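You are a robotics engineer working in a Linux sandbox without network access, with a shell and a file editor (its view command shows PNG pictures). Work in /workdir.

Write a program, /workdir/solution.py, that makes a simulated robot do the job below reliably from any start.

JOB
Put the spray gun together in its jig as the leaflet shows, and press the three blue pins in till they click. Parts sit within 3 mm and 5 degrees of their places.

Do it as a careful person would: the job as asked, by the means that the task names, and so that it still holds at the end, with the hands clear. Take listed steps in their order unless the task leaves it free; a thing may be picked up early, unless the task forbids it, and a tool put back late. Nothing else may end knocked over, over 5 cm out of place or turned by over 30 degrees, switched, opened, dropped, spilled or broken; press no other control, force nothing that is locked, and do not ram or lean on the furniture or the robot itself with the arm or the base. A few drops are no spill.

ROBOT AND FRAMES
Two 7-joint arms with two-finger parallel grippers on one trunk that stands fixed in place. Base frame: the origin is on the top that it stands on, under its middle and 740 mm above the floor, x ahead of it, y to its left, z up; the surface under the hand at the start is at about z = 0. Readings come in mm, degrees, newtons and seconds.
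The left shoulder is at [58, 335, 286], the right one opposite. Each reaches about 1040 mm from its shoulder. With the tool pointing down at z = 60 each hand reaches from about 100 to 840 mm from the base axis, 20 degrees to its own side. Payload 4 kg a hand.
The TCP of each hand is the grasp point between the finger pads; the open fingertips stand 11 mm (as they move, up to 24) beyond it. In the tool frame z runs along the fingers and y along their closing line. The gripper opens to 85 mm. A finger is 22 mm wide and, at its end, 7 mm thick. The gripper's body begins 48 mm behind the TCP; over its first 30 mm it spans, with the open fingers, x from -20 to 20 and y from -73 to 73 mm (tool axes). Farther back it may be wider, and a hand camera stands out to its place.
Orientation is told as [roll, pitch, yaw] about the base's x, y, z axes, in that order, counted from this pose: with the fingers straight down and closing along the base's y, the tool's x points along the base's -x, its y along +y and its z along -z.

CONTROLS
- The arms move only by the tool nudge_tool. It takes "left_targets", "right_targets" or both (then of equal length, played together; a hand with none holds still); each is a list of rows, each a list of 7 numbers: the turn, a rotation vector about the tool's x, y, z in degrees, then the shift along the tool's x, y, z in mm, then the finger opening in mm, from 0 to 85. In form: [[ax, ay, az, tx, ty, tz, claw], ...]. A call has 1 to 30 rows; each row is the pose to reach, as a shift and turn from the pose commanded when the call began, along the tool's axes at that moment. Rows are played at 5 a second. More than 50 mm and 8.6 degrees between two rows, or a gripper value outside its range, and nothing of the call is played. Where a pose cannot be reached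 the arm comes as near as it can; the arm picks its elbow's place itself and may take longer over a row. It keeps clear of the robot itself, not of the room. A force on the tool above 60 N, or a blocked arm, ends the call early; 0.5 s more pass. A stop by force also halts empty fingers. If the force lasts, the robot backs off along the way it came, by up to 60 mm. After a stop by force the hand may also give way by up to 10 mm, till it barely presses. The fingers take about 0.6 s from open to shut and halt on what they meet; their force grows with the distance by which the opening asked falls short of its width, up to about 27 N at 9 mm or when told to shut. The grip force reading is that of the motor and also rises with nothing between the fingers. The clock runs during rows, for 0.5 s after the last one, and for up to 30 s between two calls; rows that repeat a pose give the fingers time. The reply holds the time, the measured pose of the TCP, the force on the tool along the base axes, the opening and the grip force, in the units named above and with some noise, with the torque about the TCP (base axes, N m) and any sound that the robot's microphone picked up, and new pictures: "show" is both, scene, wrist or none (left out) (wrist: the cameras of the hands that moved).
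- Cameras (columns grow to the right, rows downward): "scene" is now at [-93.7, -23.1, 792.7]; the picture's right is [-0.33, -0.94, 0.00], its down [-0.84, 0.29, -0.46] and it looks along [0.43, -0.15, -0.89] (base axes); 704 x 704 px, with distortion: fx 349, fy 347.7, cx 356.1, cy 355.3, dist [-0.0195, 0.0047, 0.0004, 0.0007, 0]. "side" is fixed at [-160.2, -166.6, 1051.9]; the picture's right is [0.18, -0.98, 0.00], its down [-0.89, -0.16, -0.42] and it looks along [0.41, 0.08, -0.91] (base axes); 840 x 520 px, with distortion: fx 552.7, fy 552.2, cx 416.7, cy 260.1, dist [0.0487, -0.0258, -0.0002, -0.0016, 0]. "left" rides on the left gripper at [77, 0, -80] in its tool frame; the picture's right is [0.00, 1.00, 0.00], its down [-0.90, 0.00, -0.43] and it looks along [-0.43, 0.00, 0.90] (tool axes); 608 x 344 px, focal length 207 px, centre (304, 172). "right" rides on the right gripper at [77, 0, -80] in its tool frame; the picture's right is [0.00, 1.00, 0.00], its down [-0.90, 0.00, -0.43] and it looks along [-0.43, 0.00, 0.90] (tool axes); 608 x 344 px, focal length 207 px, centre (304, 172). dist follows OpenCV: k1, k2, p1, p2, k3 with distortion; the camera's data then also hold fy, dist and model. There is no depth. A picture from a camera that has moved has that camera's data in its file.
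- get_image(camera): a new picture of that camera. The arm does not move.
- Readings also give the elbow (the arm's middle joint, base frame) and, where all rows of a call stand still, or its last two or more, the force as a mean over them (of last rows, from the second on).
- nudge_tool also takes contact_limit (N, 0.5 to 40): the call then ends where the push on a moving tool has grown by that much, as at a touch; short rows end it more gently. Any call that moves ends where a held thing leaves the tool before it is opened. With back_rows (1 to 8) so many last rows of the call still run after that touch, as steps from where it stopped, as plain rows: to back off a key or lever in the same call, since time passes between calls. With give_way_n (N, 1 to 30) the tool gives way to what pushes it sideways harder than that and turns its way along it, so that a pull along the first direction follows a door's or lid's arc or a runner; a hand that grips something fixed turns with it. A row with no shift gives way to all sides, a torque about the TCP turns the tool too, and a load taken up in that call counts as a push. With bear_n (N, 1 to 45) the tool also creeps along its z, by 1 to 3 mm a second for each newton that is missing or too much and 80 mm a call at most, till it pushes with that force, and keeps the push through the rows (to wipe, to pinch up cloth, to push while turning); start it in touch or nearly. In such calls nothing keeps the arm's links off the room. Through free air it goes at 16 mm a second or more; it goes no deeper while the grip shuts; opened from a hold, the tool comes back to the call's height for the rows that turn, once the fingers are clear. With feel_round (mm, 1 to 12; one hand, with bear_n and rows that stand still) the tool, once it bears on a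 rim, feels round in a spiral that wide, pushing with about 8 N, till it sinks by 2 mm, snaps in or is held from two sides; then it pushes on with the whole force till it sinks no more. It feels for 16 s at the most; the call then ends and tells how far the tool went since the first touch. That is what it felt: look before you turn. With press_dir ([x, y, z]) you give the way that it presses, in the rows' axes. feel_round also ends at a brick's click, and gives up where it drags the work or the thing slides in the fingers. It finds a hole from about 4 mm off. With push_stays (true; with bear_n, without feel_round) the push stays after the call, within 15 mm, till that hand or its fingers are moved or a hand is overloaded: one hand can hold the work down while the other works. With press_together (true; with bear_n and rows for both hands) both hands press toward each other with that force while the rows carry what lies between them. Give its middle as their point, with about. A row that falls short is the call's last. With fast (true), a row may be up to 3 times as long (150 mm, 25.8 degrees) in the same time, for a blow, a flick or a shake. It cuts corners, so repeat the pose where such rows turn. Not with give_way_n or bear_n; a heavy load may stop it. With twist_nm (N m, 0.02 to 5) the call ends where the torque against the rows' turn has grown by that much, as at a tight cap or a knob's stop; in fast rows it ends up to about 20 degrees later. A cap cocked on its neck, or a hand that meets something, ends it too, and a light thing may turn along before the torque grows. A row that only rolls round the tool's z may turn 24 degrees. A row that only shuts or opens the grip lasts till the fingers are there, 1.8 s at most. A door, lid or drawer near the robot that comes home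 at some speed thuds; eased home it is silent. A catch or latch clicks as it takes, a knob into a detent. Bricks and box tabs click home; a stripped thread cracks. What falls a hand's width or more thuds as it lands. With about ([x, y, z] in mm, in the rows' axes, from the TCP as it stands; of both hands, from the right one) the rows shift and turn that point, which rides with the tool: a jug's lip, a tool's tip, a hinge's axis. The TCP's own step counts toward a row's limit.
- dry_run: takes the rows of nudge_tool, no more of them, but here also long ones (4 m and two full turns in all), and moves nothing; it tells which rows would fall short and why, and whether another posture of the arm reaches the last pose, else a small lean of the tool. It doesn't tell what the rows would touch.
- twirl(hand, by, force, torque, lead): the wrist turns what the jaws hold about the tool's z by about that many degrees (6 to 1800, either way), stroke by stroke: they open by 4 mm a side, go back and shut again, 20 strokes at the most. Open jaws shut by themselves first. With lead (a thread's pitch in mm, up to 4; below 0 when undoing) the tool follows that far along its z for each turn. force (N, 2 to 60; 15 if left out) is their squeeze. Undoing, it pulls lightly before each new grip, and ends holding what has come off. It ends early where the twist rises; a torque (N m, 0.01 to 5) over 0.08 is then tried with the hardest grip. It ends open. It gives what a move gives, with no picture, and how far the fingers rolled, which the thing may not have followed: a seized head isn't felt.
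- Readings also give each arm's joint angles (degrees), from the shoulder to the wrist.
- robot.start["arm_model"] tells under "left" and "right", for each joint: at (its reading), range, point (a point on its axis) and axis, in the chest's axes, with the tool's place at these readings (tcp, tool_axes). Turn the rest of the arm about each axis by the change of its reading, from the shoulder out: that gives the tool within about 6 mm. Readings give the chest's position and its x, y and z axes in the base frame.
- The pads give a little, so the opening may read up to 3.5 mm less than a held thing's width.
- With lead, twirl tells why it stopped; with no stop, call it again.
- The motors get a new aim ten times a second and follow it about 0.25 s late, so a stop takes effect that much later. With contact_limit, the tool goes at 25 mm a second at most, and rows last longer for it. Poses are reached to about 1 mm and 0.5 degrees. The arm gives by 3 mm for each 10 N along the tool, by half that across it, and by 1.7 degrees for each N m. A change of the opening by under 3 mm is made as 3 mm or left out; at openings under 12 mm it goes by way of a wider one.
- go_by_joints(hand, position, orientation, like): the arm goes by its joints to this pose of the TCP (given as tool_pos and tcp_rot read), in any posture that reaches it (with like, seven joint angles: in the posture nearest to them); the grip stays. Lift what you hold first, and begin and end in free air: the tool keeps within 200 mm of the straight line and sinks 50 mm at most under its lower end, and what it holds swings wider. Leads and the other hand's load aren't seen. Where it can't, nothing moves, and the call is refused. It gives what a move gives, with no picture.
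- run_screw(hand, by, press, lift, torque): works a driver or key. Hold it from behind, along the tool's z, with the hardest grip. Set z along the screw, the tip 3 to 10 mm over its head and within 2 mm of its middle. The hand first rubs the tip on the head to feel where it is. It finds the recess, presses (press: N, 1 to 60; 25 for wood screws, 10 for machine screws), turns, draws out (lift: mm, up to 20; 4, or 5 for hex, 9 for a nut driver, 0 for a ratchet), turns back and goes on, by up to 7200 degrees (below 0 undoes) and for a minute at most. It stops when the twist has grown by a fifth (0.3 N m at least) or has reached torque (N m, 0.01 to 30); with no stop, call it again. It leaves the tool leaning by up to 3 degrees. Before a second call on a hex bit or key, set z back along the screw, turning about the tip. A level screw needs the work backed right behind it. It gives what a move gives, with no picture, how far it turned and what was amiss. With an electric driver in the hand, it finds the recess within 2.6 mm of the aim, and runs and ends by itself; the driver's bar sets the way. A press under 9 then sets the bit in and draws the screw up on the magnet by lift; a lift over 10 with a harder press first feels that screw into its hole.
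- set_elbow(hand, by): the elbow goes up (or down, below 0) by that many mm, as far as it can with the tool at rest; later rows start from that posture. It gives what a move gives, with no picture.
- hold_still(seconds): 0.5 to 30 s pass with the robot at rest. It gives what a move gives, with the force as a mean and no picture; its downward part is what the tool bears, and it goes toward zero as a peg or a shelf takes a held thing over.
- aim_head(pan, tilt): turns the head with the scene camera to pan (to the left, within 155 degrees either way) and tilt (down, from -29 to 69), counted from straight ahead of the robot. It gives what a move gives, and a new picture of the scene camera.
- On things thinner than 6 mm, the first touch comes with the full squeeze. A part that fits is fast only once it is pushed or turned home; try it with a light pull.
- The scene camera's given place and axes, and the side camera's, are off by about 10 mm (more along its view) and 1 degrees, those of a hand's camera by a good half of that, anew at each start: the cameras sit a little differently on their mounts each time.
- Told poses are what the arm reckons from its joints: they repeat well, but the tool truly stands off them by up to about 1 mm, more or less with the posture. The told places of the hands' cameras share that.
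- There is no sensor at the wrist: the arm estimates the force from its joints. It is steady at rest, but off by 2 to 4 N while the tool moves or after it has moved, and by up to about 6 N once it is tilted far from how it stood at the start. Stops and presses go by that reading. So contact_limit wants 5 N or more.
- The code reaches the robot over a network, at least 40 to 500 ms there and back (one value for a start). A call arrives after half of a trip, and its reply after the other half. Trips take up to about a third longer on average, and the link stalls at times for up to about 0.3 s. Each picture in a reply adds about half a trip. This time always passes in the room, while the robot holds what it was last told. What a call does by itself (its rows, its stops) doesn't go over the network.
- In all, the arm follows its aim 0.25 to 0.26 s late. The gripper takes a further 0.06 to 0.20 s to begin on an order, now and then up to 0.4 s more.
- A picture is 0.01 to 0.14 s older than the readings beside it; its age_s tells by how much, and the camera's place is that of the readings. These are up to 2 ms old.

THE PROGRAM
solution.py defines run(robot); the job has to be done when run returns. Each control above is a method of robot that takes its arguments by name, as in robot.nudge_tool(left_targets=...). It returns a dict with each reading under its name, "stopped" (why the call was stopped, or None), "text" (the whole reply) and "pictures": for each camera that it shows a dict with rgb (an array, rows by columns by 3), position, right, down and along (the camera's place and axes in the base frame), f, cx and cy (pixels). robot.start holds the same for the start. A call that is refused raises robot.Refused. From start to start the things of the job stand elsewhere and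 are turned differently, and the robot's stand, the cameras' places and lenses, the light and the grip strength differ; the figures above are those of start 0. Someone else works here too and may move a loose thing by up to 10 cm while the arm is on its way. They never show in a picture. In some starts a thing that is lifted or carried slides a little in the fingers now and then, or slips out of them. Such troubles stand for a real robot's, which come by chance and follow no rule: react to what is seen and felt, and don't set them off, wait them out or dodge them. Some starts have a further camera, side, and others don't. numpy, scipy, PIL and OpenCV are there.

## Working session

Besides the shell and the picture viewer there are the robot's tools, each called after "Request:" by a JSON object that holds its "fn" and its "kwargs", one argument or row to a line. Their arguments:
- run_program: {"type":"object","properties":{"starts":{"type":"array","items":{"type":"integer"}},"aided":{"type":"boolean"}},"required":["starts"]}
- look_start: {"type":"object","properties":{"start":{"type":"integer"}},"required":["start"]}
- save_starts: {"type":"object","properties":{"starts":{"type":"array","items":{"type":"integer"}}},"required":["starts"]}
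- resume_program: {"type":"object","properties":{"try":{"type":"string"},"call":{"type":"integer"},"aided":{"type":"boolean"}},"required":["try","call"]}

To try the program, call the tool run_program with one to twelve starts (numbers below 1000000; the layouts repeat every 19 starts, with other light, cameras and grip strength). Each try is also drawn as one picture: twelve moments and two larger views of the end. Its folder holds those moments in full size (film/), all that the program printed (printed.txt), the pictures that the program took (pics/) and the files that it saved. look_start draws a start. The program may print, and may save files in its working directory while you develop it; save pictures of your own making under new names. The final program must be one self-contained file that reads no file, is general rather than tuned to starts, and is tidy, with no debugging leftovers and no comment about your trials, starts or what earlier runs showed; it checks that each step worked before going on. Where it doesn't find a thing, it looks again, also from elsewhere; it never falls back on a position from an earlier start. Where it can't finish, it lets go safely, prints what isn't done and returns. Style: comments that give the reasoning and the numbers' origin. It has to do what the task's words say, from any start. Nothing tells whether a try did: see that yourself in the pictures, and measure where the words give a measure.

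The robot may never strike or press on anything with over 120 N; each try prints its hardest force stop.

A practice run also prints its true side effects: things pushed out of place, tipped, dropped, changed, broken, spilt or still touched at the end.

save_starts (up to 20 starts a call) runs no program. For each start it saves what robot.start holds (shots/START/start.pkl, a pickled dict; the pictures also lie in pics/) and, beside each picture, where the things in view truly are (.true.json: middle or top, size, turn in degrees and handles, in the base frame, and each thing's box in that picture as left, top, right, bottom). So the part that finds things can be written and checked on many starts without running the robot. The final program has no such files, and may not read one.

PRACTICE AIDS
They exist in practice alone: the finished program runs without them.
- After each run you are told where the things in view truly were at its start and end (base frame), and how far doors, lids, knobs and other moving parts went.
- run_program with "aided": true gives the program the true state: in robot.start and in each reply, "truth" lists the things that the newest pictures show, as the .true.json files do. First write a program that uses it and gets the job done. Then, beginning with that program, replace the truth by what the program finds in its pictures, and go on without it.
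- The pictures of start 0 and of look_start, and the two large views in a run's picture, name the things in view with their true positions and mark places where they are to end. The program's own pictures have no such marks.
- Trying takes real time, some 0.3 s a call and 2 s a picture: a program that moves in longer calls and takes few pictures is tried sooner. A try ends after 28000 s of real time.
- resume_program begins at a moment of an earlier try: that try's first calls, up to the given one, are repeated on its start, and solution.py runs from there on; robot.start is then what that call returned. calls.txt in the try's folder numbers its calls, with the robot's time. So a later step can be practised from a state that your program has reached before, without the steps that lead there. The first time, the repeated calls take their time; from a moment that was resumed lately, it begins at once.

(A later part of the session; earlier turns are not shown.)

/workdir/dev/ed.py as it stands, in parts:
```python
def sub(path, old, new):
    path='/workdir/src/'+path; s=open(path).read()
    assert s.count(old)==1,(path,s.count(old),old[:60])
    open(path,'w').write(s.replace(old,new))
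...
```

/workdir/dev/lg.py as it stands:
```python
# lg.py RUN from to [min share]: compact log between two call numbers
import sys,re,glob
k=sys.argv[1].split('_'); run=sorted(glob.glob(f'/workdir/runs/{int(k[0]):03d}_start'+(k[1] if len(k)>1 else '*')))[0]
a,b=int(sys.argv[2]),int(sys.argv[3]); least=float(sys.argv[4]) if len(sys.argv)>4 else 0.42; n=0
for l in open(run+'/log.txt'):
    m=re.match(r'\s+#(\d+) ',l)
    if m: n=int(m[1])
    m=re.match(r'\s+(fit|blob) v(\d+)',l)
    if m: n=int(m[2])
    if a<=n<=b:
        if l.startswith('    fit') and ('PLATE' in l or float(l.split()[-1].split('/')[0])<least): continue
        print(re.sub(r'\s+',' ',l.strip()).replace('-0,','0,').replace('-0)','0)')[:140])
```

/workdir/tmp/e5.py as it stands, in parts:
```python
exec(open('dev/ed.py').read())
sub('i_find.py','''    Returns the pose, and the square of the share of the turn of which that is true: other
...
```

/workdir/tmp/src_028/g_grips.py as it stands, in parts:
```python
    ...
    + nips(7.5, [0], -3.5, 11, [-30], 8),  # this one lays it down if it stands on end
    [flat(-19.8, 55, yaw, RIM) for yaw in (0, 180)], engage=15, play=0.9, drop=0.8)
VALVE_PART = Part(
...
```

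Request:
{"fn": "run_program", "kwargs": {
  "starts": [56,57,58,59,60,61,62,63,64,65],
  "aided": true
}}

```text
start 56: the program ran to its end; ended at 610 s after 222 calls; force stops 0; side effects: none; picture: runs/029_start56/film.png
truly, at the start (base frame, mm): safety catch middle [244.0, 172.0, 10.0], turned 172.0 degrees; trigger middle [131.0, -26.0, 10.0], turned -98.0 degrees; gun valve middle [277.0, -5.0, 10.0], turned -90.0 degrees; gun cover middle [393.0, -581.0, 7.0], turned -145.0 degrees; trigger spring middle [297.0, 72.0, 25.0], turned -87.0 degrees; push pin middle [106.0, 30.0, 6.0], turned -37.0 degrees; push pin middle [120.0, -245.0, 6.0], turned -86.0 degrees; push pin middle [31.0, -190.0, 6.0], turned 125.0 degrees; leaflet middle [507.0, -200.0, 133.0], turned -88.0 degrees; pump manifold middle [340.0, 280.0, 28.0], turned -90.0 degrees; parts block middle [275.0, 71.0, 11.0], turned -87.0 degrees; gun shell middle [264.0, -249.0, 20.0], turned -90.0 degrees; plunger seal middle [240.0, 227.0, 5.0], turned -90.0 degrees
truly, at the end (base frame, mm): safety catch middle [198.0, -276.0, 19.0], turned -90.0 degrees; trigger middle [254.0, -249.0, 20.0], turned -90.0 degrees; gun valve middle [249.0, -228.0, 20.0], turned -90.0 degrees; gun cover middle [264.0, -249.0, 27.0], turned -90.0 degrees; trigger spring middle [319.0, -229.0, 20.0], turned -90.0 degrees; push pin middle [198.0, -327.0, 25.0], turned -1.0 degrees; push pin middle [323.0, -175.0, 25.0], turned 112.0 degrees; push pin middle [328.0, -311.0, 25.0], turned 120.0 degrees; ceramic plunger middle [240.0, 685.0, 20.0], turned -90.0 degrees; ceramic plunger middle [240.0, 743.0, 20.0], turned -90.0 degrees; ceramic plunger middle [240.0, 801.0, 20.0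], turned -90.0 degrees; brass ring middle [170.0, 355.0, 5.0], turned -90.0 degrees; plunger seal middle [240.0, 355.0, 5.0], turned -90.0 degrees; leaflet middle [529.0, 520.0, 133.0], turned -90.0 degrees
#198 the arm finds no free way. | #212 The spray gun is put together. [610s]

start 57: the program ran to its end; ended at 858 s after 322 calls; force stops 0; side effects: none; picture: runs/029_start57/film.png
truly, at the start (base frame, mm): safety catch middle [162.0, -141.0, 10.0], turned 101.0 degrees; trigger middle [322.0, 221.0, 10.0], turned 88.0 degrees; gun valve middle [471.0, 55.0, 10.0], turned -91.0 degrees; gun cover middle [264.0, -448.0, 7.0], turned 7.0 degrees; trigger spring middle [507.0, 132.0, 25.0], turned -95.0 degrees; push pin middle [326.0, 29.0, 6.0], turned -3.0 degrees; push pin middle [101.0, 185.0, 6.0], turned 50.0 degrees; push pin middle [112.0, 47.0, 6.0], turned -118.0 degrees; parts block middle [485.0, 134.0, 11.0], turned -95.0 degrees; pump manifold middle [440.0, 330.0, 28.0], turned -90.0 degrees; plunger seal middle [340.0, 277.0, 5.0], turned -90.0 degrees; gun shell middle [364.0, -199.0, 20.0], turned -90.0 degrees; leaflet middle [609.0, -291.0, 133.0], turned -85.0 degrees; brass ring middle [270.0, 277.0, 5.0], turned -90.0 degrees; plunger seal middle [340.0, 341.0, 5.0], turned -90.0 degrees; brass ring middle [270.0, 341.0, 5.0], turned -90.0 degrees
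truly, at the end (base frame, mm): safety catch middle [298.0, -226.0, 19.0], turned -92.0 degrees; trigger middle [354.0, -198.0, 20.0], turned -90.0 degrees; gun valve middle [349.0, -177.0, 20.0], turned -90.0 degrees; gun cover middle [365.0, -198.0, 27.0], turned -90.0 degrees; trigger spring middle [419.0, -177.0, 20.0], turned -90.0 degrees; push pin middle [423.0, -124.0, 25.0], turned 159.0 degrees; push pin middle [299.0, -277.0, 25.0], turned -16.0 degrees; push pin middle [429.0, -260.0, 25.0], turned 101.0 degrees; ceramic plunger middle [340.0, 735.0, 20.0], turned -90.0 degrees; ceramic plunger middle [340.0, 793.0, 20.0], turned -90.0 degrees; ceramic plunger middle [340.0, 851.0, 20.0], turned -90.0 degrees; brass ring middle [270.0, 405.0, 5.0], turned -90.0 degrees; plunger seal middle [340.0, 405.0, 5.0], turned -90.0 degrees
#38 stopped (left hand): the held thing left the tool. | #60 the fingers don't get down to the safety catch. | #99 stopped (right hand): the held thing left the tool. | #254 the pin 2 slipped out of the fingers. | #320 The spray gun is put together. [858s]

start 58: the program ran to its end; ended at 690 s after 248 calls; force stops 0; side effects: none; picture: runs/029_start58/film.png
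truly, at the start (base frame, mm): safety catch middle [218.0, 65.0, 10.0], turned -68.0 degrees; trigger middle [349.0, 30.0, 10.0], turned -89.0 degrees; gun valve middle [377.0, 45.0, 10.0], turned -90.0 degrees; gun cover middle [242.0, -554.0, 7.0], turned 96.0 degrees; trigger spring middle [407.0, 121.0, 25.0], turned -92.0 degrees; push pin middle [430.0, 193.0, 6.0], turned -41.0 degrees; push pin middle [233.0, -106.0, 6.0], turned 68.0 degrees; push pin middle [173.0, 174.0, 6.0], turned -48.0 degrees; leaflet middle [603.0, -239.0, 133.0], turned -87.0 degrees; gun shell middle [364.0, -199.0, 20.0], turned -90.0 degrees; parts block middle [385.0, 122.0, 11.0], turned -92.0 degrees; pump manifold middle [440.0, 330.0, 28.0], turned -90.0 degrees; plunger seal middle [340.0, 277.0, 5.0], turned -90.0 degrees; brass ring middle [270.0, 277.0, 5.0], turned -90.0 degrees; plunger seal middle [340.0, 341.0, 5.0], turned -90.0 degrees; brass ring middle [270.0, 341.0, 5.0], turned -90.0 degrees
truly, at the end (base frame, mm): safety catch middle [298.0, -226.0, 19.0], turned -90.0 degrees; trigger middle [354.0, -198.0, 20.0], turned -90.0 degrees; gun valve middle [349.0, -177.0, 20.0], turned -90.0 degrees; gun cover middle [364.0, -198.0, 27.0], turned -90.0 degrees; trigger spring middle [419.0, -177.0, 20.0], turned -89.0 degrees; push pin middle [298.0, -277.0, 26.0], turned -18.0 degrees; push pin middle [423.0, -125.0, 25.0], turned -178.0 degrees; push pin middle [428.0, -261.0, 25.0], turned -57.0 degrees; ceramic plunger middle [340.0, 735.0, 20.0], turned -90.0 degrees; ceramic plunger middle [340.0, 793.0, 20.0], turned -90.0 degrees; ceramic plunger middle [340.0, 851.0, 20.0], turned -90.0 degrees; brass ring middle [270.0, 405.0, 5.0], turned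 -90.0 degrees; plunger seal middle [340.0, 405.0, 5.0], turned -90.0 degrees
#118 the fingers don't get down to the cover. | #248 The spray gun is put together. [690s]

start 59: the program ran to its end; ended at 611 s after 207 calls; force stops 0; side effects: none; picture: runs/029_start59/film.png
truly, at the start (base frame, mm): safety catch middle [184.0, 5.0, 10.0], turned -108.0 degrees; trigger middle [502.0, -62.0, 10.0], turned 2.0 degrees; gun valve middle [377.0, 95.0, 10.0], turned -90.0 degrees; gun cover middle [315.0, -458.0, 7.0], turned 113.0 degrees; trigger spring middle [373.0, 127.0, 25.0], turned -109.0 degrees; push pin middle [93.0, 79.0, 6.0], turned 55.0 degrees; push pin middle [191.0, 238.0, 6.0], turned 106.0 degrees; push pin middle [168.0, -136.0, 6.0], turned 172.0 degrees; leaflet middle [629.0, -150.0, 133.0], turned -90.0 degrees; gun shell middle [364.0, -149.0, 20.0], turned -90.0 degrees; pump manifold middle [440.0, 380.0, 28.0], turned -90.0 degrees; plunger seal middle [340.0, 327.0, 5.0], turned -90.0 degrees; parts block middle [352.0, 134.0, 11.0], turned -109.0 degrees; plunger seal middle [340.0, 391.0, 5.0], turned -90.0 degrees; brass ring middle [270.0, 327.0, 5.0], turned -90.0 degrees; plunger seal middle [340.0, 455.0, 5.0], turned -90.0 degrees
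truly, at the end (base frame, mm): safety catch middle [298.0, -176.0, 20.0], turned -93.0 degrees; trigger middle [354.0, -147.0, 20.0], turned -91.0 degrees; gun valve middle [350.0, -127.0, 20.0], turned -91.0 degrees; gun cover middle [364.0, -148.0, 27.0], turned -90.0 degrees; trigger spring middle [420.0, -128.0, 20.0], turned -91.0 degrees; push pin middle [427.0, -211.0, 25.0], turned -84.0 degrees; push pin middle [297.0, -226.0, 26.0], turned 17.0 degrees; push pin middle [424.0, -75.0, 25.0], turned -88.0 degrees; ceramic plunger middle [340.0, 785.0, 20.0], turned -90.0 degrees; brass ring middle [270.0, 455.0, 5.0], turned -90.0 degrees; ceramic plunger middle [340.0, 843.0, 20.0], turned -90.0 degrees; plunger seal middle [340.0, 455.0, 5.0], turned -90.0 degrees; brass ring middle [270.0, 391.0, 5.0], turned -90.0 degrees; ceramic plunger middle [340.0, 901.0, 20.0], turned -90.0 degrees
#72 the valve doesn't seem to sit right. | #172 stopped (right hand): the held thing left the tool. | #206 The spray gun is put together. [611s]

start 60: the program ran to its end; ended at 549 s after 184 calls; force stops 0; side effects: none; picture: runs/029_start60/film.png
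truly, at the start (base frame, mm): safety catch middle [226.0, -46.0, 10.0], turned -39.0 degrees; trigger middle [192.0, -191.0, 10.0], turned 160.0 degrees; gun valve middle [374.0, 78.0, 10.0], turned -92.0 degrees; gun cover middle [205.0, -502.0, 7.0], turned 14.0 degrees; trigger spring middle [359.0, 107.0, 25.0], turned -108.0 degrees; push pin middle [380.0, -59.0, 6.0], turned -135.0 degrees; push pin middle [325.0, 216.0, 6.0], turned 153.0 degrees; push pin middle [166.0, 78.0, 6.0], turned 174.0 degrees; leaflet middle [610.0, -220.0, 133.0], turned -94.0 degrees; pump manifold middle [440.0, 330.0, 28.0], turned -90.0 degrees; plunger seal middle [340.0, 277.0, 5.0], turned -90.0 degrees; plunger seal middle [340.0, 341.0, 5.0], turned -90.0 degrees; gun shell middle [364.0, -199.0, 20.0], turned -90.0 degrees; parts block middle [338.0, 114.0, 11.0], turned -108.0 degrees; plunger seal middle [340.0, 405.0, 5.0], turned -90.0 degrees; brass ring middle [270.0, 277.0, 5.0], turned -90.0 degrees
truly, at the end (base frame, mm): safety catch middle [298.0, -226.0, 19.0], turned -91.0 degrees; trigger middle [354.0, -198.0, 20.0], turned -91.0 degrees; gun valve middle [350.0, -177.0, 20.0], turned -90.0 degrees; gun cover middle [365.0, -199.0, 27.0], turned -90.0 degrees; trigger spring middle [420.0, -178.0, 20.0], turned -91.0 degrees; push pin middle [423.0, -126.0, 26.0], turned 25.0 degrees; push pin middle [298.0, -277.0, 25.0], turned 128.0 degrees; push pin middle [428.0, -262.0, 25.0], turned 132.0 degrees; ceramic plunger middle [340.0, 735.0, 20.0], turned -90.0 degrees; ceramic plunger middle [340.0, 793.0, 20.0], turned -90.0 degrees; ceramic plunger middle [340.0, 851.0, 20.0], turned -90.0 degrees; brass ring middle [270.0, 405.0, 5.0],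 turned -90.0 degrees; plunger seal middle [340.0, 405.0, 5.0], turned -90.0 degrees
#114 stopped (left hand): the held thing left the tool. | #183 The spray gun is put together. [549s]

start 61: the program ran to its end; ended at 583 s after 222 calls; force stops 0; side effects: none; picture: runs/029_start61/film.png
truly, at the start (base frame, mm): safety catch middle [122.0, 219.0, 10.0], turned 76.0 degrees; trigger middle [340.0, 42.0, 10.0], turned -77.0 degrees; gun valve middle [377.0, 95.0, 10.0], turned -90.0 degrees; gun cover middle [295.0, -458.0, 7.0], turned 172.0 degrees; trigger spring middle [414.0, 173.0, 25.0], turned -87.0 degrees; push pin middle [163.0, -131.0, 6.0], turned 63.0 degrees; push pin middle [101.0, 118.0, 6.0], turned 128.0 degrees; push pin middle [377.0, 274.0, 6.0], turned -67.0 degrees; leaflet middle [602.0, -133.0, 133.0], turned -90.0 degrees; pump manifold middle [440.0, 380.0, 28.0], turned -90.0 degrees; gun shell middle [364.0, -149.0, 20.0], turned -90.0 degrees; plunger seal middle [340.0, 391.0, 5.0], turned -90.0 degrees; plunger seal middle [340.0, 327.0, 5.0], turned -90.0 degrees; plunger seal middle [340.0, 455.0, 5.0], turned -90.0 degrees; brass ring middle [270.0, 391.0, 5.0], turned -90.0 degrees; brass ring middle [270.0, 327.0, 5.0], turned -90.0 degrees
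truly, at the end (base frame, mm): safety catch middle [298.0, -176.0, 19.0], turned -89.0 degrees; trigger middle [354.0, -149.0, 20.0], turned -90.0 degrees; gun valve middle [349.0, -127.0, 20.0], turned -90.0 degrees; gun cover middle [364.0, -149.0, 27.0], turned -90.0 degrees; trigger spring middle [419.0, -129.0, 20.0], turned -90.0 degrees; push pin middle [423.0, -75.0, 25.0], turned 173.0 degrees; push pin middle [429.0, -211.0, 25.0], turned 131.0 degrees; push pin middle [299.0, -227.0, 25.0], turned -64.0 degrees; ceramic plunger middle [340.0, 785.0, 20.0], turned -90.0 degrees; brass ring middle [270.0, 455.0, 5.0], turned -90.0 degrees; ceramic plunger middle [340.0, 843.0, 20.0], turned -90.0 degrees; plunger seal middle [340.0, 455.0, 5.0], turned -90.0 degrees; brass ring middle [270.0, 391.0, 5.0], turned -90.0 degrees; ceramic plunger middle [340.0, 901.0, 20.0], turned -90.0 degrees
#222 The spray gun is put together. [583s]

start 62: the program ran to its end; ended at 652 s after 242 calls; force stops 0; side effects: none; picture: runs/029_start62/film.png
truly, at the start (base frame, mm): safety catch middle [355.0, 234.0, 10.0], turned -20.0 degrees; trigger middle [109.0, -8.0, 10.0], turned -30.0 degrees; gun valve middle [327.0, 95.0, 10.0], turned -90.0 degrees; gun cover middle [286.0, -426.0, 7.0], turned -117.0 degrees; trigger spring middle [335.0, 111.0, 25.0], turned -64.0 degrees; push pin middle [230.0, 250.0, 6.0], turned 161.0 degrees; push pin middle [182.0, -33.0, 6.0], turned 121.0 degrees; push pin middle [463.0, 245.0, 6.0], turned -93.0 degrees; leaflet middle [551.0, -78.0, 133.0], turned -92.0 degrees; gun shell middle [314.0, -149.0, 20.0], turned -90.0 degrees; pump manifold middle [390.0, 380.0, 28.0], turned -90.0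 degrees; parts block middle [315.0, 102.0, 11.0], turned -64.0 degrees; plunger seal middle [290.0, 327.0, 5.0], turned -90.0 degrees; plunger seal middle [290.0, 391.0, 5.0], turned -90.0 degrees; leaflet middle [579.0, 620.0, 133.0], turned -90.0 degrees; plunger seal middle [290.0, 455.0, 5.0], turned -90.0 degrees
truly, at the end (base frame, mm): safety catch middle [248.0, -175.0, 19.0], turned -90.0 degrees; trigger middle [304.0, -147.0, 20.0], turned -90.0 degrees; gun valve middle [299.0, -127.0, 20.0], turned -90.0 degrees; gun cover middle [314.0, -148.0, 27.0], turned -90.0 degrees; trigger spring middle [370.0, -128.0, 20.0], turned 90.0 degrees; push pin middle [378.0, -211.0, 26.0], turned 145.0 degrees; push pin middle [373.0, -75.0, 25.0], turned 150.0 degrees; push pin middle [248.0, -226.0, 25.0], turned 125.0 degrees; brass ring middle [220.0, 455.0, 5.0], turned -90.0 degrees; plunger seal middle [290.0, 455.0, 5.0], turned -90.0 degrees; brass ring middle [220.0, 391.0, 5.0], turned -90.0 degrees; plunger seal middle [290.0, 391.0, 5.0], turned -90.0 degrees
#100 the spring doesn't go down to its place. | #241 The spray gun is put together. [652s]

start 63: the program ran to its end; ended at 582 s after 214 calls; force stops 0; side effects: none; picture: runs/029_start63/film.png
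truly, at the start (base frame, mm): safety catch middle [218.0, 24.0, 10.0], turned 117.0 degrees; trigger middle [355.0, 134.0, 10.0], turned -91.0 degrees; gun valve middle [400.0, 165.0, 10.0], turned -89.0 degrees; gun cover middle [307.0, -383.0, 7.0], turned 136.0 degrees; trigger spring middle [329.0, 222.0, 25.0], turned -90.0 degrees; push pin middle [177.0, 294.0, 6.0], turned 2.0 degrees; push pin middle [493.0, 3.0, 6.0], turned -97.0 degrees; push pin middle [145.0, 79.0, 6.0], turned -104.0 degrees; leaflet middle [621.0, -90.0, 133.0], turned -92.0 degrees; parts block middle [307.0, 222.0, 11.0], turned -90.0 degrees; gun shell middle [364.0, -99.0, 20.0], turned -90.0 degrees; plunger seal middle [340.0, 377.0, 5.0], turned -90.0 degrees; pump manifold middle [440.0, 430.0, 28.0], turned -90.0 degrees; brass ring middle [270.0, 377.0, 5.0], turned -90.0 degrees; plunger seal middle [340.0, 441.0, 5.0], turned -90.0 degrees; brass ring middle [270.0, 441.0, 5.0], turned -90.0 degrees
truly, at the end (base frame, mm): safety catch middle [298.0, -126.0, 19.0], turned -90.0 degrees; trigger middle [354.0, -98.0, 20.0], turned -91.0 degrees; gun valve middle [350.0, -77.0, 20.0], turned -90.0 degrees; gun cover middle [365.0, -99.0, 27.0], turned -90.0 degrees; trigger spring middle [420.0, -78.0, 20.0], turned -90.0 degrees; push pin middle [299.0, -177.0, 25.0], turned -63.0 degrees; push pin middle [423.0, -25.0, 25.0], turned 80.0 degrees; push pin middle [429.0, -161.0, 26.0], turned 107.0 degrees; brass ring middle [270.0, 505.0, 5.0], turned -90.0 degrees; plunger seal middle [340.0, 505.0, 5.0], turned -90.0 degrees; brass ring middle [270.0, 441.0, 5.0], turned -90.0 degrees; ceramic plunger middle [340.0, 835.0, 20.0], turned -90.0 degrees; plunger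 seal middle [340.0, 441.0, 5.0], turned -90.0 degrees; brass ring middle [270.0, 377.0, 5.0], turned -90.0 degrees
#19 the safety catch isn't where it was. | #214 The spray gun is put together. [582s]

start 64: the program ran to its end; ended at 556 s after 205 calls; force stops 0; side effects: none; picture: runs/029_start64/film.png
truly, at the start (base frame, mm): safety catch middle [209.0, 172.0, 10.0], turned 1.0 degrees; trigger middle [235.0, -25.0, 10.0], turned -89.0 degrees; gun valve middle [377.0, 45.0, 10.0], turned -90.0 degrees; gun cover middle [352.0, -504.0, 7.0], turned -30.0 degrees; trigger spring middle [387.0, 125.0, 25.0], turned -90.0 degrees; push pin middle [512.0, 209.0, 6.0], turned 88.0 degrees; push pin middle [232.0, 23.0, 6.0], turned 155.0 degrees; push pin middle [530.0, 57.0, 6.0], turned -89.0 degrees; pump manifold middle [440.0, 330.0, 28.0], turned -90.0 degrees; parts block middle [365.0, 125.0, 11.0], turned -90.0 degrees; plunger seal middle [340.0, 277.0, 5.0], turned -90.0 degrees; leaflet middle [596.0, -184.0, 133.0], turned -89.0 degrees; plunger seal middle [340.0, 341.0, 5.0], turned -90.0 degrees; brass ring middle [270.0, 277.0, 5.0], turned -90.0 degrees; brass ring middle [270.0, 341.0, 5.0], turned -90.0 degrees; gun shell middle [364.0, -199.0, 20.0], turned -90.0 degrees
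truly, at the end (base frame, mm): safety catch middle [297.0, -226.0, 19.0], turned -90.0 degrees; trigger middle [353.0, -198.0, 20.0], turned -90.0 degrees; gun valve middle [349.0, -177.0, 20.0], turned -90.0 degrees; gun cover middle [364.0, -199.0, 27.0], turned -90.0 degrees; trigger spring middle [419.0, -178.0, 20.0], turned -90.0 degrees; push pin middle [428.0, -261.0, 25.0], turned -103.0 degrees; push pin middle [423.0, -125.0, 25.0], turned 153.0 degrees; push pin middle [298.0, -277.0, 25.0], turned 132.0 degrees; brass ring middle [270.0, 405.0, 5.0], turned -90.0 degrees; plunger seal middle [340.0, 405.0, 5.0], turned -90.0 degrees
#52 the spring isn't where it was. | #205 The spray gun is put together. [556s]

start 65: the program ran to its end; ended at 687 s after 229 calls; force stops 0; side effects: none; picture: runs/029_start65/film.png
truly, at the start (base frame, mm): safety catch middle [105.0, -1.0, 10.0], turned -144.0 degrees; trigger middle [263.0, 24.0, 10.0], turned 89.0 degrees; gun valve middle [392.0, 163.0, 10.0], turned -98.0 degrees; gun cover middle [320.0, -436.0, 7.0], turned 40.0 degrees; trigger spring middle [402.0, 184.0, 25.0], turned -65.0 degrees; push pin middle [252.0, 330.0, 6.0], turned -66.0 degrees; push pin middle [156.0, -71.0, 6.0], turned -34.0 degrees; push pin middle [191.0, 86.0, 6.0], turned -107.0 degrees; leaflet middle [629.0, -100.0, 133.0], turned -90.0 degrees; gun shell middle [364.0, -99.0, 20.0], turned -90.0 degrees; pump manifold middle [440.0, 430.0, 28.0], turned -90.0 degrees; parts block middle [382.0, 174.0, 11.0], turned -65.0 degrees; plunger seal middle [340.0, 377.0, 5.0], turned -90.0 degrees; plunger seal middle [340.0, 441.0, 5.0], turned -90.0 degrees; brass ring middle [270.0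, 377.0, 5.0], turned -90.0 degrees; brass ring middle [270.0, 441.0, 5.0], turned -90.0 degrees
truly, at the end (base frame, mm): safety catch middle [298.0, -126.0, 19.0], turned -91.0 degrees; trigger middle [354.0, -98.0, 20.0], turned -91.0 degrees; gun valve middle [349.0, -76.0, 20.0], turned -90.0 degrees; gun cover middle [365.0, -98.0, 27.0], turned -90.0 degrees; trigger spring middle [420.0, -80.0, 20.0], turned -90.0 degrees; push pin middle [298.0, -176.0, 25.0], turned -82.0 degrees; push pin middle [424.0, -25.0, 25.0], turned -138.0 degrees; push pin middle [428.0, -161.0, 26.0], turned -174.0 degrees; brass ring middle [270.0, 505.0, 5.0], turned -90.0 degrees; plunger seal middle [340.0, 505.0, 5.0], turned -90.0 degrees; brass ring middle [270.0, 441.0, 5.0], turned -90.0 degrees; ceramic plunger middle [340.0, 835.0, 20.0], turned -90.0 degrees; plunger seal middle [340.0, 441.0, 5.0], turned -90.0 degrees; brass ring middle [270.0, 377.0, 5.0], turned -90.0 degrees; ceramic plunger middle [340.0, 893.0, 20.0], turned -90.0 degrees
#107 the cover doesn't go down to its place. | #229 The spray gun is put together. [687s]
```

```bash
cd /workdir; grep -c "TRUTH leaflet" runs/029*/log.txt | tr '\n' ' '; echo; python3 dev/lg.py 29_56 192 203; echo ----; python3 dev/lg.py 29_58 110 122; echo ----; python3 dev/lg.py 29_64 47 56
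```

```text
runs/029_start56/log.txt:0 runs/029_start57/log.txt:0 runs/029_start58/log.txt:0 runs/029_start59/log.txt:0 runs/029_start60/log.txt:0 runs/029_start61/log.txt:0 runs/029_start62/log.txt:0 runs/029_start63/log.txt:0 runs/029_start64/log.txt:0 runs/029_start65/log.txt:0 
#192 549s r go (213.4,-324.2,84.9|190,0,-30) q[32,33,34,133,-14,50,26] off[ 0.7 -0. -0.3]
TRUTH push pin [198, -327, 61, -1, 1]
#194 552s r nu (214.0,-325.0,62.0|190,0,-30) gap 11.6 F[1, -1, 3] off[ 0.4 -0.8 0. ]
TRUTH push pin [198, -327, 38, -1, 0]
lower pin 3 short 0.7
#195 554s r nu (213.8,-324.9,61.0|190,0,-30) gap 17.7 F[1, -1, 0] off[ 0.1 -0.7 -0.9]
#196 557s r nu (222.7,-322.8,104.1|190,0,-30) gap 85.3 F[1, -2, -2]
blob v197 (199.9,-327.2,50.8|[ 69.2 69.3 -69.2]) moved [1.5 0. ] 0.86
sits pin 3 True
#198 562s r go (173.1,-640.3,339.9|200,0,0) q[7,14,96,99,-14,82,110]
TRAVEL FAILED 198 (198.4,-327.2,102.4|60,0,0) the arm finds no free way
Setback: the arm finds no free way.
===== pin 3 at call 198
#199 570s l go (184.1,240.4,285.0|78,0,11) q[-86,36,-141,128,16,74,40]
#200 577s l go (198.1,-293.1,95.3|90,0,25) q[57,47,-29,90,33,25,-10]
blob v201 (199.3,-328.1,50.9|[ 68.9 69.5 -68.9]) moved [ 0.1 -0.4] 0.82
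sits pin 3 True
#202 580s l go (199.0,-318.5,100.4|133,4,6) q[68,56,-24,60,22,60,-44]
REFUSED go_by_joints [ 199. -328. 102.] [ 65. 66. -44. 44. 40. 81. -64.] go_by_joints was refused: it found no way there; nothing moved
#203 582s l nu (198.9,-323.6,101.1|141,2,3) gap 85.3 F[0, 2, 1]
REFUSED go_by_joints [ 199. -328. 102.] [ 65. 66. -44. 44. 40. 81. -64.] go_by_joints was refused: it found no way there; nothing moved
REFUSED go_by_joints [ 199. -326. 102.] [ 67. 62. -34. 47. 31. 76. -59.] go_by_joints was refused: it found no way there; nothing moved
REFUSED go_by_joints [ 199. -325. 102.] [ 66. 61. -34. 50. 31. 73. -57.] go_by_joints was refused: it found no way there; nothing moved
----
#112 326s r go (220.0,-575.5,145.8|210,0,25) q[-125,32,-60,125,5,42,94]
fit v113 COVER+LABEL [ 1.3 -1.4 -0.1 0. -0. -2.7] 0.83/339 1.00/62
fit v113 COVER+LABEL [ 1. -1.5 -0.2 0.2 -0.4 -2.7] 0.83/338 1.00/62
options (242.2,-555.4,-0.1|[-0. -0. 96.3]) 0 rD1:10.0 rF10:17.1 rF4:17.2 rF12:17.4 rub 0.3
#114 335s r go (368.7,-250.9,115.5|192,0,12) q[-25,22,-50,136,48,26,-53]
fit v115 CATCH [-0.8 0.4 -0. -0. -0. 0.6] 0.64/50
sits safety catch True
fit v115 TRIGGER [-0.5 0.3 0. 0. 0. 0.2] 0.55/146
sits trigger True
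blob v115 coil (419.4,-176.7,19.7|[ 0. 0. -87.]) moved [-0.8 0.9] 0.84
sits spring True
fit v115 BRASS [-0.2 -0.7 0. -0.8 -1.3 -0.1] 0.96/101
sits valve True
#116 341s r go (236.3,-500.7,70.0|18,0,12) q[-33,24,0,136,20,29,-147]
fit v117 COVER+LABEL [-0.1 0.7 0.3 -0. -0. 0.1] 0.93/468 1.00/110
fit v113 COVER+LABEL [-0.1 0.6 0.2 -0.3 -0.3 0.1] 0.81/340 1.00/62 0.93/468 1.00/110
fit v113 COVER+LABEL [ -0.8 0.7 -11.8 -0.3 -0.3 0.1] 0.81/340 1.00/62 0.93/468 1.00/110
fit v113 COVER+LABEL [ 0.5 0.5 12.2 -0.3 -0.3 0.1] 0.81/340 1.00/62 0.93/468 1.00/110
#118 345s r nu (232.5,-501.0,34.8|18,0,12) gap 56.2 F[1, 1, 4] TOUCH
TRUTH gun cover [175, -572, 7, 97, 0]
Setback: the fingers don't get down to the cover.
#119 347s r nu (236.4,-499.8,79.4|18,0,12) gap 85.1 F[2, 1, 0]
===== cover at call 119
options (242.1,-554.7,0.3|[-0. -0. 96.4]) 120 rF20:16.4 rF14:16.4 rD1:18.2 rF18:18.3 rub 1.6
#120 350s r go (271.7,-537.3,146.4|30,0,25) q[-23,22,1,120,24,56,-143]
fit v121 COVER+LABEL [-4.1 -1.6 0.3 0. 0. 2.2] 0.91/357 1.00/63
fit v121 COVER+LABEL [-4. -1.6 0.5 0. -0.1 2.2] 0.91/354 1.00/63
options (174.1,-573.2,0.3|[ 0. 0. 96.7]) 0 rF20:16.4 rF14:16.5 rF22:18.6 rF18:18.9 rub 0.0
#122 357s r go (117.3,-594.6,66.3|97,0,-15) q[-110,39,-44,123,32,48,-39]
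fit v121 COVER+LABEL [-0.3 0.1 -0.2 -0.2 -0.2 0. ] 0.91/353 1.00/63 0.64/473 0.86/83
fit v121 COVER+LABEL [ -3.3 -0.7 -11.7 -0.2 -0.2 0. ] 0.91/353 1.00/63 0.64/473 0.86/83
fit v121 COVER+LABEL [ 2.7 0.8 11.4 -0.2 -0.2 0. ] 0.91/353 1.00/63 0.64/473 0.86/83
----
fit v47 TRIGGER [-1.1 0. -0. -0. -0. -0.3] 0.91/160
sits trigger True
===== spring at call 47
options (353.6,116.6,25.5|[ -0. -0. -90.]) 120 rD0:0.9 rD1:0.9 lD0:6.7 lD1:6.7 rub 0.6
#48 136s r go (339.9,-1.0,81.4|178,0,16) q[47,33,-16,116,44,33,-100]
#49 138s r go (319.3,116.6,81.3|180,0,25) q[65,41,-13,101,51,44,-114]
blob v50 coil (466.8,92.2,5.5|[ -0. -0. -139.5]) moved [-3. 5.] 0.09
blob v50 coil (385.9,124.8,25.5|[ -0. -0. -90.]) moved [-0.2 0.2] 0.8
options (385.9,124.8,25.5|[ -0. -0. -90.]) 0 rD0:2.6 rD1:2.6 lD0:8.2 lD1:8.2 rub 0.7
#51 143s r go (385.5,125.1,91.8|90,0,0) q[47,47,-13,79,12,56,-153]
TRUTH trigger spring [387, 95, 26, -87, 30]
blob v52 coil (384.9,119.4,25.5|[ -0. -0. -144.]) moved [-1. -5.3] 0.32
Setback: the spring isn't where it was.
===== spring at call 52
options (385.9,124.8,25.5|[ -0. -0. -90.]) 120 rD1:4.1 lD0:9.7 lD1:9.7 rD0:10.1 rub 0.7
#53 148s r go (351.0,124.6,82.1|180,0,25) q[71,41,0,98,39,39,-101]
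blob v54 coil (467.9,80.1,5.5|[ 0. 0. -45.]) moved [-1.1 7.1] 0.09
blob v54 coil (468.9,127.7,5.5|[ 0. 0. -60.]) moved [-0.6 1.6] 0.17
blob v54 coil (386.9,95.2,25.5|[ 0. 0. -87.]) moved [ 0.3 -0.2] 0.79
options (386.9,95.2,25.5|[ 0. 0. -87.]) 0 rD1:3.0 rD0:4.4 lD1:8.8 lD0:8.8 rub 0.6
#55 157s r go (386.9,94.8,92.3|-87,0,0) q[37,47,-27,84,24,56,22]
blob v56 coil (387.1,96.1,25.5|[ 0. 0. -87.]) moved [0.2 0.9] 0.84
```

```bash
cd /workdir && python3 dev/lg.py 29_62 48 120 | grep -v "^fit" | cut -c1-120 | head -90
```

```text
#48 146s l go (142.5,-5.2,127.9|0,0,25) q[44,30,-19,112,-16,52,129]
options (135.6,37.9,0.0|[ -0. 0. -29.9]) 0 rD2:5.6 lD2:7.2 lF6:17.4 rF6:19.3 rub 0.0
REFUSED go_by_joints [157. 296. 227.] [102. 23. 126. 135. -17. 79. 53.] go_by_joints was refused: it found no way there;
#50 154s l go (154.7,252.7,212.2|139,17,-10) q[109,24,124,137,-20,78,69]
#51 161s l go (173.1,640.3,339.7|-20,0,0) q[3,24,104,99,-23,87,-57]
#52 168s r go (386.9,-212.3,180.4|220,0,-9) q[-8,26,-42,107,21,64,-3]
#53 172s r go (124.4,22.2,74.0|234,0,-15) q[54,40,-32,107,17,52,-40]
#55 176s r nu (121.1,18.6,31.1|234,0,-15) gap 24.0 F[0, 0, 0]
#56 178s r nu (121.2,18.7,31.1|234,0,-15) gap 12.4 F[0, 0, 0]
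#57 180s r nu (120.6,18.8,78.3|234,0,-15) gap 12.4 F[1, 0, 1] off[ 0.4 -0. 0.7]
TRUTH trigger [108, -7, 57, -30, 1]
#58 183s r go (333.2,-147.2,77.7|174,0,-15) q[13,34,-18,114,1,45,-36] off[0.1 0.1 1.3]
TRUTH trigger [304, -149, 56, -91, 1]
#60 188s r nu (333.0,-146.2,41.0|174,0,-15) gap 12.4 F[1, 0, 4] off[0. 0. 0.3]
TRUTH trigger [304, -148, 20, -91, 0]
lower trigger short 1.0
#61 189s r nu (332.9,-146.2,40.2|174,0,-15) gap 18.4 F[0, 0, 2] off[-0.1 0. -0.5]
#62 192s r nu (337.4,-147.4,84.0|174,0,-16) gap 85.2 F[3, 1, 3]
sits trigger True
===== spring at call 63
options (311.3,103.1,25.5|[ 0. 0. -64.5]) 120 rD0:0.7 rD1:0.7 lD0:4.0 lD1:4.0 rub 0.6
#64 198s r go (296.6,19.6,82.2|178,0,11) q[52,32,-16,114,35,35,-96]
#65 200s r go (277.0,103.1,82.0|180,0,25) q[69,39,-14,106,52,44,-120]
blob v66 coil (301.2,14.4,5.5|[ 0. 0. 100.5]) moved [ 2. -1.] 0.06
blob v66 coil (334.9,111.0,25.5|[ 0. 0. -61.5]) moved [-0.3 0. ] 0.7
options (334.9,111.0,25.5|[ 0. 0. -61.5]) 0 rD0:2.3 rD1:2.3 lD0:5.5 lD1:5.5 rub 0.7
#67 205s r go (335.4,111.2,92.0|119,0,0) q[49,42,-15,88,13,51,-129]
blob v68 coil (335.0,111.3,25.5|[ 0. 0. -61.5]) moved [0.1 0.3] 0.58
#69 210s r nu (334.9,111.2,46.8|119,0,0) gap 18.9 F[0, 1, 1]
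#70 211s r nu (335.0,111.2,47.0|119,0,0) gap 10.9 F[0, 1, 1]
TRUTH trigger spring [335, 112, 26, -61, 3]
#71 213s r nu (334.8,111.1,74.5|119,0,0) gap 10.9 F[0, 0, 2] off[-0.8 -0.6 0. ]
TRUTH trigger spring [335, 112, 53, -61, 3]
#72 216s r go (273.3,-48.2,74.5|99,0,0) q[51,28,-2,122,2,30,-136] off[-0.3 -0.7 -0. ]
TRUTH trigger spring [274, -48, 53, -81, 3]
#73 217s r go (369.8,-128.3,74.2|90,0,0) q[33,30,0,119,0,32,-123] off[-0.5 -0.2 0.7]
TRUTH trigger spring [370, -128, 52, -90, 3]
#75 221s r nu (369.7,-127.6,47.2|90,0,0) gap 10.9 F[-1, 0, 2] off[-0.8 -0.3 -0.3] TOUCH
TRUTH trigger spring [370, -127, 26, -90, 3]
lower spring short 4.7
#76 223s r nu (369.7,-128.1,74.3|90,0,0) gap 10.9 F[1, 1, 2] off[-0.3 -0.3 -0.2]
TRUTH trigger spring [370, -128, 53, -90, 3]
#77 224s r go (369.5,-128.2,74.2|90,0,0) q[34,29,1,119,-1,32,-123] off[-0.4 -0.5 -0.3]
#79 228s r nu (369.7,-126.6,47.3|90,0,0) gap 10.9 F[1, 0, 5] off[-0.8 -0.3 -0.2] TOUCH
TRUTH trigger spring [370, -126, 26, -90, 3]
lower spring short 4.7
#80 230s r nu (369.2,-126.3,73.8|90,0,0) gap 10.9 F[0, 0, 1] off[-0.5 0.2 0.3]
TRUTH trigger spring [369, -126, 52, -90, 3]
#81 231s r go (369.2,-128.6,74.1|90,0,0) q[34,29,2,119,-1,32,-122] off[-0.8 -0.8 0.6]
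TRUTH trigger spring [370, -128, 52, -90, 3]
#83 234s r nu (368.8,-130.3,53.1|90,0,0) gap 10.9 F[-1, 0, 3] off[-0.5 -1.2 0.6] TOUCH
TRUTH trigger spring [370, -130, 31, -90, 3]
lower spring short 10.5
#84 236s r nu (368.9,-130.4,74.5|90,0,0) gap 10.9 F[-2, 1, 2] off[-0.6 -0.1 -0. ]
TRUTH trigger spring [369, -130, 53, -90, 3]
#85 237s r go (368.8,-128.2,74.0|90,0,0) q[34,29,2,119,-2,32,-122] off[-0.4 -0.2 -0.5]
TRUTH trigger spring [369, -128, 53, -90, 3]
#87 241s r nu (368.0,-127.8,47.0|90,0,0) gap 10.9 F[1, 2, 2] off[-0.9 0. -0.5] TOUCH
TRUTH trigger spring [368, -127, 26, -90, 3]
lower spring short 4.6
#88 243s r nu (367.4,-128.3,74.3|90,0,0) gap 10.9 F[-1, 0, 0] off[-0.5 -0.6 -0.2]
TRUTH trigger spring [368, -128, 53, -90, 3]
#89 244s r go (369.1,-128.0,74.5|90,0,0) q[35,29,2,120,-2,31,-121] off[-0.2 -0.9 0. ]
TRUTH trigger spring [370, -128, 53, -90, 3]
#91 247s r nu (371.3,-128.0,47.2|90,0,0) gap 10.9 F[1, -1, 2] off[-1.1 -0.7 -0.3] TOUCH
TRUTH trigger spring [372, -127, 26, -90, 3]
lower spring short 4.7
#92 249s r nu (370.9,-128.2,74.4|90,0,0) gap 10.9 F[2, 1, 1] off[-0.3 -0.1 -0.1]
TRUTH trigger spring [371, -128, 53, -90, 3]
#93 250s r go (369.1,-128.5,74.0|90,0,0) q[35,29,3,120,-3,31,-121] off[-0.7 0.1 0.5]
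TRUTH trigger spring [369, -128, 52, -90, 3]
#95 254s r nu (369.2,-124.2,47.1|90,0,0) gap 10.9 F[0, 0, 2] off[-0.3 -0.8 0.6] TOUCH
TRUTH trigger spring [370, -124, 25, -90, 3]
lower spring short 4.5
#96 256s r nu (368.8,-124.5,74.9|90,0,0) gap 10.9 F[1, -1, 0] off[-0.6 -0.2 0.4]
TRUTH trigger spring [369, -124, 53, -90, 3]
#97 257s r go (369.1,-128.8,74.1|90,0,0) q[34,29,1,120,-1,31,-122] off[-1. 0.1 0.6]
TRUTH trigger spring [369, -128, 52, -90, 3]
#99 260s r nu (370.0,-132.1,56.0|90,0,0) gap 10.9 F[1, 0, 1] off[-1.3 -1. 0.5] TOUCH
TRUTH trigger spring [371, -131, 34, -90, 3]
lower spring short 13.8
#100 262s r nu (369.0,-132.1,74.5|90,0,0) gap 10.9 F[0, 0, 1] off[-0.3 -1. 0. ]
TRUTH trigger spring [370, -132, 53, -90, 3]
Setback: the spring doesn't go down to its place.
#101 265s r go (451.0,-312.8,124.2|90,0,0) q[3,25,1,112,-1,42,-92] off[ 0.1 -1. -0.3]
TRUTH trigger spring [452, -313, 103, -90, 3]
#102 266s r go (500.3,-419.9,73.7|90,0,0) q[-12,36,0,104,0,40,-78] off[-0. -0.7 0.2]
TRUTH trigger spring [501, -420, 52, -90, 3]
#103 270s r nu (500.0,-419.7,27.5|90,0,0) gap 10.9 F[0, 2, 2] off[ 0.2 0. -0. ]
TRUTH trigger spring [500, -420, 6, -90, 3]
```

```bash
cd /workdir && python3 dev/lg.py 29_57 34 66 0.6| cut -c1-125 ; echo -----; python3 dev/lg.py 29_59 64 80 0.2 | cut -c1-125
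```

```text
#34 131s l nu (152.2,-139.6,34.0|201,0,0) gap 18.7 F[1, 0, 0]
#35 132s l nu (152.2,-139.6,34.1|201,0,0) gap 8.8 F[1, 0, 0]
#36 134s l nu (152.8,-139.5,82.9|201,0,0) gap 8.8 F[1, 1, -3] off[ 0. -0. 0.3]
TRUTH safety catch [162, -141, 58, 101, 1]
#37 141s l go (231.4,-197.7,75.2|81,1,0) q[76,47,7,80,-7,54,32] UNLIKE[67,52,0,68,0,61,85] stopped (left hand): the held thin
TRUTH safety catch [207, -211, 17, -54, 90]
#38 142s l nu (231.6,-197.3,125.5|81,1,0) gap 0.0 F[1, 0, -1]
TRAVEL FAILED 36 (306.1,-229.2,82.1|10,0,0) stopped (left hand): the held thing left the tool
Setback: stopped (left hand): the held thing left the tool.
#39 144s l nu (231.5,-197.2,125.2|81,1,0) gap 5.9 F[1, 0, -1]
#40 147s l nu (231.7,-197.7,170.3|81,1,0) gap 85.1 F[2, 0, -1]
===== safety catch at call 40
options (232.3,-216.0,0.0|[0. 0. 0.]) 120 lD1:10.2 lD2:10.7 lD0:11.1 rD1:12.9 rub 0.0
#41 151s l go (225.4,-169.6,73.6|90,0,25) q[74,36,11,115,-70,18,90]
fit v42 CATCH [-0.4 0.5 -0. -0. -0. -1.4] 0.91/53
options (220.0,-212.4,7.0|[ 77.1 -50. -35.1]) 0 lF103:29.1 rF103:32.4 lF107:33.2 lF104:33.3 rub 0.1
#43 155s l go (228.2,-175.0,69.6|76,0,34) q[77,42,28,117,-95,41,130]
#44 157s l go (233.1,-187.9,62.0|48,0,51) q[51,53,10,101,-78,61,149]
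#45 159s l go (235.7,-193.3,58.4|35,0,60) q[41,63,-3,85,-61,69,145]
fit v46 CATCH [ 0.2 0. -0. -0. -0. 0.1] 0.86/57
#47 163s l nu (222.8,-202.0,22.3|35,0,60) gap 41.6 F[1, 1, -1]
#48 164s l nu (222.8,-202.0,22.5|35,0,60) gap 27.5 F[1, 1, -1]
#49 166s l nu (223.5,-201.9,70.6|35,0,60) gap 27.5 F[1, -1, -2] off[-0.4 -0. 0. ]
TRUTH safety catch [208, -210, 65, -54, 90]
#50 168s l go (155.8,-132.2,70.5|30,0,60) q[36,58,-14,102,-57,58,152] off[-0.2 -0.9 0.2]
TRUTH safety catch [140, -140, 65, -59, 90]
#51 172s l nu (156.2,-133.3,22.9|30,0,60) gap 27.5 F[0, 0, 0] off[ 0.2 0.1 -0.3]
TRUTH safety catch [140, -140, 18, -59, 90]
lower safety catch short -0.2
#52 173s l nu (156.3,-133.3,22.9|30,0,60) gap 33.7 F[0, 0, 0] off[-0.6 0.2 0.3]
#53 176s l nu (169.4,-125.6,58.7|30,0,60) gap 85.1 F[0, 1, -1]
options (152.7,-143.0,7.1|[ 75.4 -53.3 -38.7]) 120 lF102:22.9 lF103:28.7 rF103:32.3 lF107:32.7 rub 0.0
#54 178s l go (161.1,-115.4,73.5|50,0,37) q[52,39,-3,120,-74,35,144]
#55 180s l go (157.5,-110.4,81.2|60,0,25) q[74,32,15,122,-69,31,119]
fit v56 CATCH [ 0. 0.5 -0. -0. 0. -1.1] 0.84/61
options (153.0,-142.7,7.1|[ 75.6 -53. -38.3]) 0 lF102:23.1 lF103:27.3 rF103:30.9 lF107:32.7 rub 0.0
#57 186s l go (132.8,-140.8,72.3|38,0,-16) q[97,45,12,89,6,56,51]
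REFUSED go_by_joints [ 124. -152. 69.] [97. 52. 0. 80. 25. 69. 39.] go_by_joints was refused: it found no way there; nothing 
#58 188s l nu (124.4,-151.8,69.3|30,0,-30) gap 85.1 F[-1, 0, 1]
fit v59 CATCH [-0.3 -0.3 -0.1 -0. 0. 0.9] 0.99/67
#60 190s l nu (124.5,-151.8,69.6|30,0,-30) gap 41.6 F[-1, 0, 1]
Setback: the fingers don't get down to the safety catch.
#61 192s l nu (116.3,-156.2,112.2|30,0,-30) gap 85.1 F[1, 1, 0]
===== safety catch at call 61
options (152.7,-142.8,7.0|[ 75.9 -52.3 -37.6]) 120 lF103:28.2 rF103:31.8 lF102:32.2 lF107:32.7 rub 0.0
#62 197s l go (157.3,-110.4,80.9|60,0,25) q[50,34,-18,120,-40,16,94]
fit v63 CATCH [-0. 0.6 -0. -0. 0. -1. ] 0.84/61
options (152.9,-142.9,7.1|[ 75.6 -52.9 -38.2]) 0 lF103:28.2 rF103:31.7 lF102:32.1 lF107:32.7 rub 0.0
#64 201s l go (169.5,-124.9,58.1|31,0,60) q[34,60,-14,101,-55,58,153]
fit v65 CATCH [-0.2 0. -0. -0. -0. -0.2] 0.84/57
#66 206s l nu (156.2,-132.6,22.4|30,0,60) gap 42.0 F[0, 0, 0]
-----
#64 189s r nu (415.3,29.1,30.3|190,0,0) gap 20.0 F[0, 0, 0]
#65 190s r nu (415.3,29.4,30.6|190,0,0) gap 11.6 F[-2, 1, 1]
#66 193s r nu (415.3,28.9,78.4|190,0,0) gap 11.6 F[0, 1, -4] off[-0.1 -0.2 0.7]
TRUTH gun valve [377, 95, 57, -90, 0]
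#67 195s r go (387.2,-192.4,78.0|189,0,0) q[37,28,19,122,-17,32,4] off[ 0.5 -0.1 0.3]
TRUTH gun valve [350, -126, 57, -91, 0]
fit v68 BRASS [ 0.4 0. -0.4 -0.2 1.2 0.2] 0.93/90
#69 200s r nu (387.4,-193.1,41.4|190,0,-1) gap 11.6 F[-1, 0, 2] off[-0.4 -0.2 -0.1]
TRUTH gun valve [349, -127, 21, -90, 1]
lower valve short 1.1
#70 202s r nu (387.8,-193.6,41.3|190,0,-1) gap 17.6 F[0, -1, 0] off[-0.4 -1.8 0.6]
TRUTH trigger [353, -147, 20, -91, 0]
TRUTH trigger spring [420, -127, 20, -90, 1]
#71 205s r nu (387.9,-192.6,85.0|190,0,-1) gap 84.8 F[0, 0, 1]
fit v72 BRASS [ 0.8 -0.7 0.4 -1. -1.1 0.3] 0.86/133
sits valve False
Setback: the valve doesn't seem to sit right.
===== valve at call 72
#73 212s r go (320.4,-108.7,165.4|150,0,25) q[112,28,68,125,-2,38,-77]
fit v74 BRASS [ 0.4 -0.5 -0.4 -0.3 -0.7 0. ] 0.94/66
sits valve True
===== cover at call 74
options (316.7,-457.3,0.0|[ 0. 0. 118.5]) 120 rD1:11.2 rF10:20.4 rF4:20.5 rF12:21.8 rub 66.9
#75 229s r go (300.0,-485.0,145.7|240,0,25) q[-36,20,27,126,-37,56,149]
fit v76 COVER+LABEL [ 1.3 -1. 0.2 0. -0. -0.4] 0.84/339 1.00/63
fit v76 COVER+LABEL [ 1.2 -1.1 0.2 0.4 -0.1 -0.4] 0.84/338 1.00/63
options (315.5,-458.7,0.2|[ 0. -0. 112.1]) 0 rD1:10.1 rF10:19.2 rF4:19.2 rF20:19.2 rub 0.0
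#77 236s r go (367.0,-202.4,115.4|191,0,12) q[75,26,66,136,-50,30,41]
fit v78 CATCH [-0.5 -0. -0. -0. 0. -1.5] 0.67/52
sits safety catch True
fit v78 TRIGGER [-0.3 4. -0. 0. 0. -2.8] 0.38/121
sits trigger False
#79 243s r go (325.5,-130.5,137.1|150,0,25) q[112,37,76,130,-22,33,-55]
fit v80 TRIGGER [-0.1 0.8 0. 0. 0. -0.4] 0.96/138
sits trigger True
blob v78 coil (420.5,-127.6,19.8|[ -0. -0. -90.5]) moved [0.3 0.6] 0.87
sits spring True
fit v78 BRASS [ 0.3 -0.7 0.3 -1.3 -1.6 -0.1] 0.93/105
sits valve False
fit v76 COVER+LABEL [-0.8 -0.4 0.1 -0. 0.1 0. ] 0.79/342 1.00/63 0.83/483 1.00/111
fit v76 COVER+LABEL [ -0.6 -0.4 -11.9 -0. 0.1 0. ] 0.79/342 1.00/63 0.83/483 1.00/111
fit v76 COVER+LABEL [-1. -0.3 12.1 -0. 0.1 0. ] 0.79/342 1.00/63 0.83/483 1.00/111
```

```bash
cd /workdir && python3 - <<'E'
exec(open('dev/ed.py').read())
sub('g_grips.py','engage=15, play=0.9, drop=0.8','engage=15, play=0.65, drop=0.8')
E
awk 'length>100{c++} length>108{print FILENAME": "FNR": "length} END{print c}' src/*.py | tr '\n' ';'; python3 -c "import pyflakes" ; python3 -c "import pycodestyle"; python3 -c "import black"; python3 dev/lg.py 29_65 98 108 | cut -c1-120
```

```text
src/c_parts.py: 91: 109;src/f_arm.py: 114: 110;src/g_grips.py: 78: 115;src/g_grips.py: 149: 110;src/g_grips.py: 182: 109;src/h_station.py: 52: 111;src/i_find.py: 163: 116;src/j_job.py: 89: 109;src/j_job.py: 219: 114;src/j_job.py: 336: 109;src/j_job.py: 378: 113;src/j_job.py: 392: 111;src/j_job.py: 395: 110;src/j_job.py: 480: 110;src/j_job.py: 551: 109;68;#98 306s r go (355.3,-395.3,68.6|-38,0,0) q[-50,37,-52,130,52,38,100]
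fit v99 COVER+LABEL [-0.5 0.2 -0.3 0. 0. 0. ] 0.92/462 1.00/124
#100 311s r nu (355.2,-395.3,23.6|-38,0,0) gap 56.8 F[-1, -1, 1]
#101 313s r nu (355.3,-395.3,23.9|-38,0,0) gap 44.5 F[1, -1, -1]
#102 316s r nu (355.5,-395.8,71.4|-38,0,0) gap 44.5 F[-1, -1, -1] off[-0. -0.5 -0.3]
TRUTH gun cover [320, -436, 55, 40, 0]
#103 323s r go (370.8,-181.2,72.1|208,0,0) q[11,30,-20,124,20,30,-17] off[-0.7 -0.4 -0. ]
TRUTH gun cover [348, -133, 55, -74, 0]
#104 325s r go (373.2,-150.4,71.7|192,0,0) q[30,29,0,121,-1,30,-17] off[-0.8 0. -0. ]
TRUTH gun cover [365, -98, 55, -90, 0]
fit v105 COVER+LABEL [-0.1 -0.3 -0.3 -0.2 0.1 0. ] 0.82/383 1.00/190
#106 329s r nu (373.7,-150.4,50.3|192,0,-1) gap 44.5 F[-1, -1, -1] off[-1. 0.3 -0.2] TOUCH
TRUTH gun cover [365, -98, 34, -90, 1]
lower cover short 7.4
#107 330s r nu (373.2,-150.6,73.0|192,0,0) gap 44.5 F[0, 0, 0] off[-0.6 0.2 0.5]
TRUTH gun cover [365, -98, 56, -90, 0]
Setback: the cover doesn't go down to its place.
#108 337s r go (347.8,-512.8,71.6|192,0,0) q[-34,28,-2,124,2,28,43] off[-1.1 -0.1 -0. ]
TRUTH gun cover [339, -460, 55, -90, 0]Traceback (most recent call last):
  File "<string>", line 1, in <module>
    import pyflakes
ModuleNotFoundError: No module named 'pyflakes'
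Traceback (most recent call last):
  File "<string>", line 1, in <module>
    import pycodestyle
ModuleNotFoundError: No module named 'pycodestyle'
Traceback (most recent call last):
  File "<string>", line 1, in <module>
    import black
ModuleNotFoundError: No module named 'black'
```

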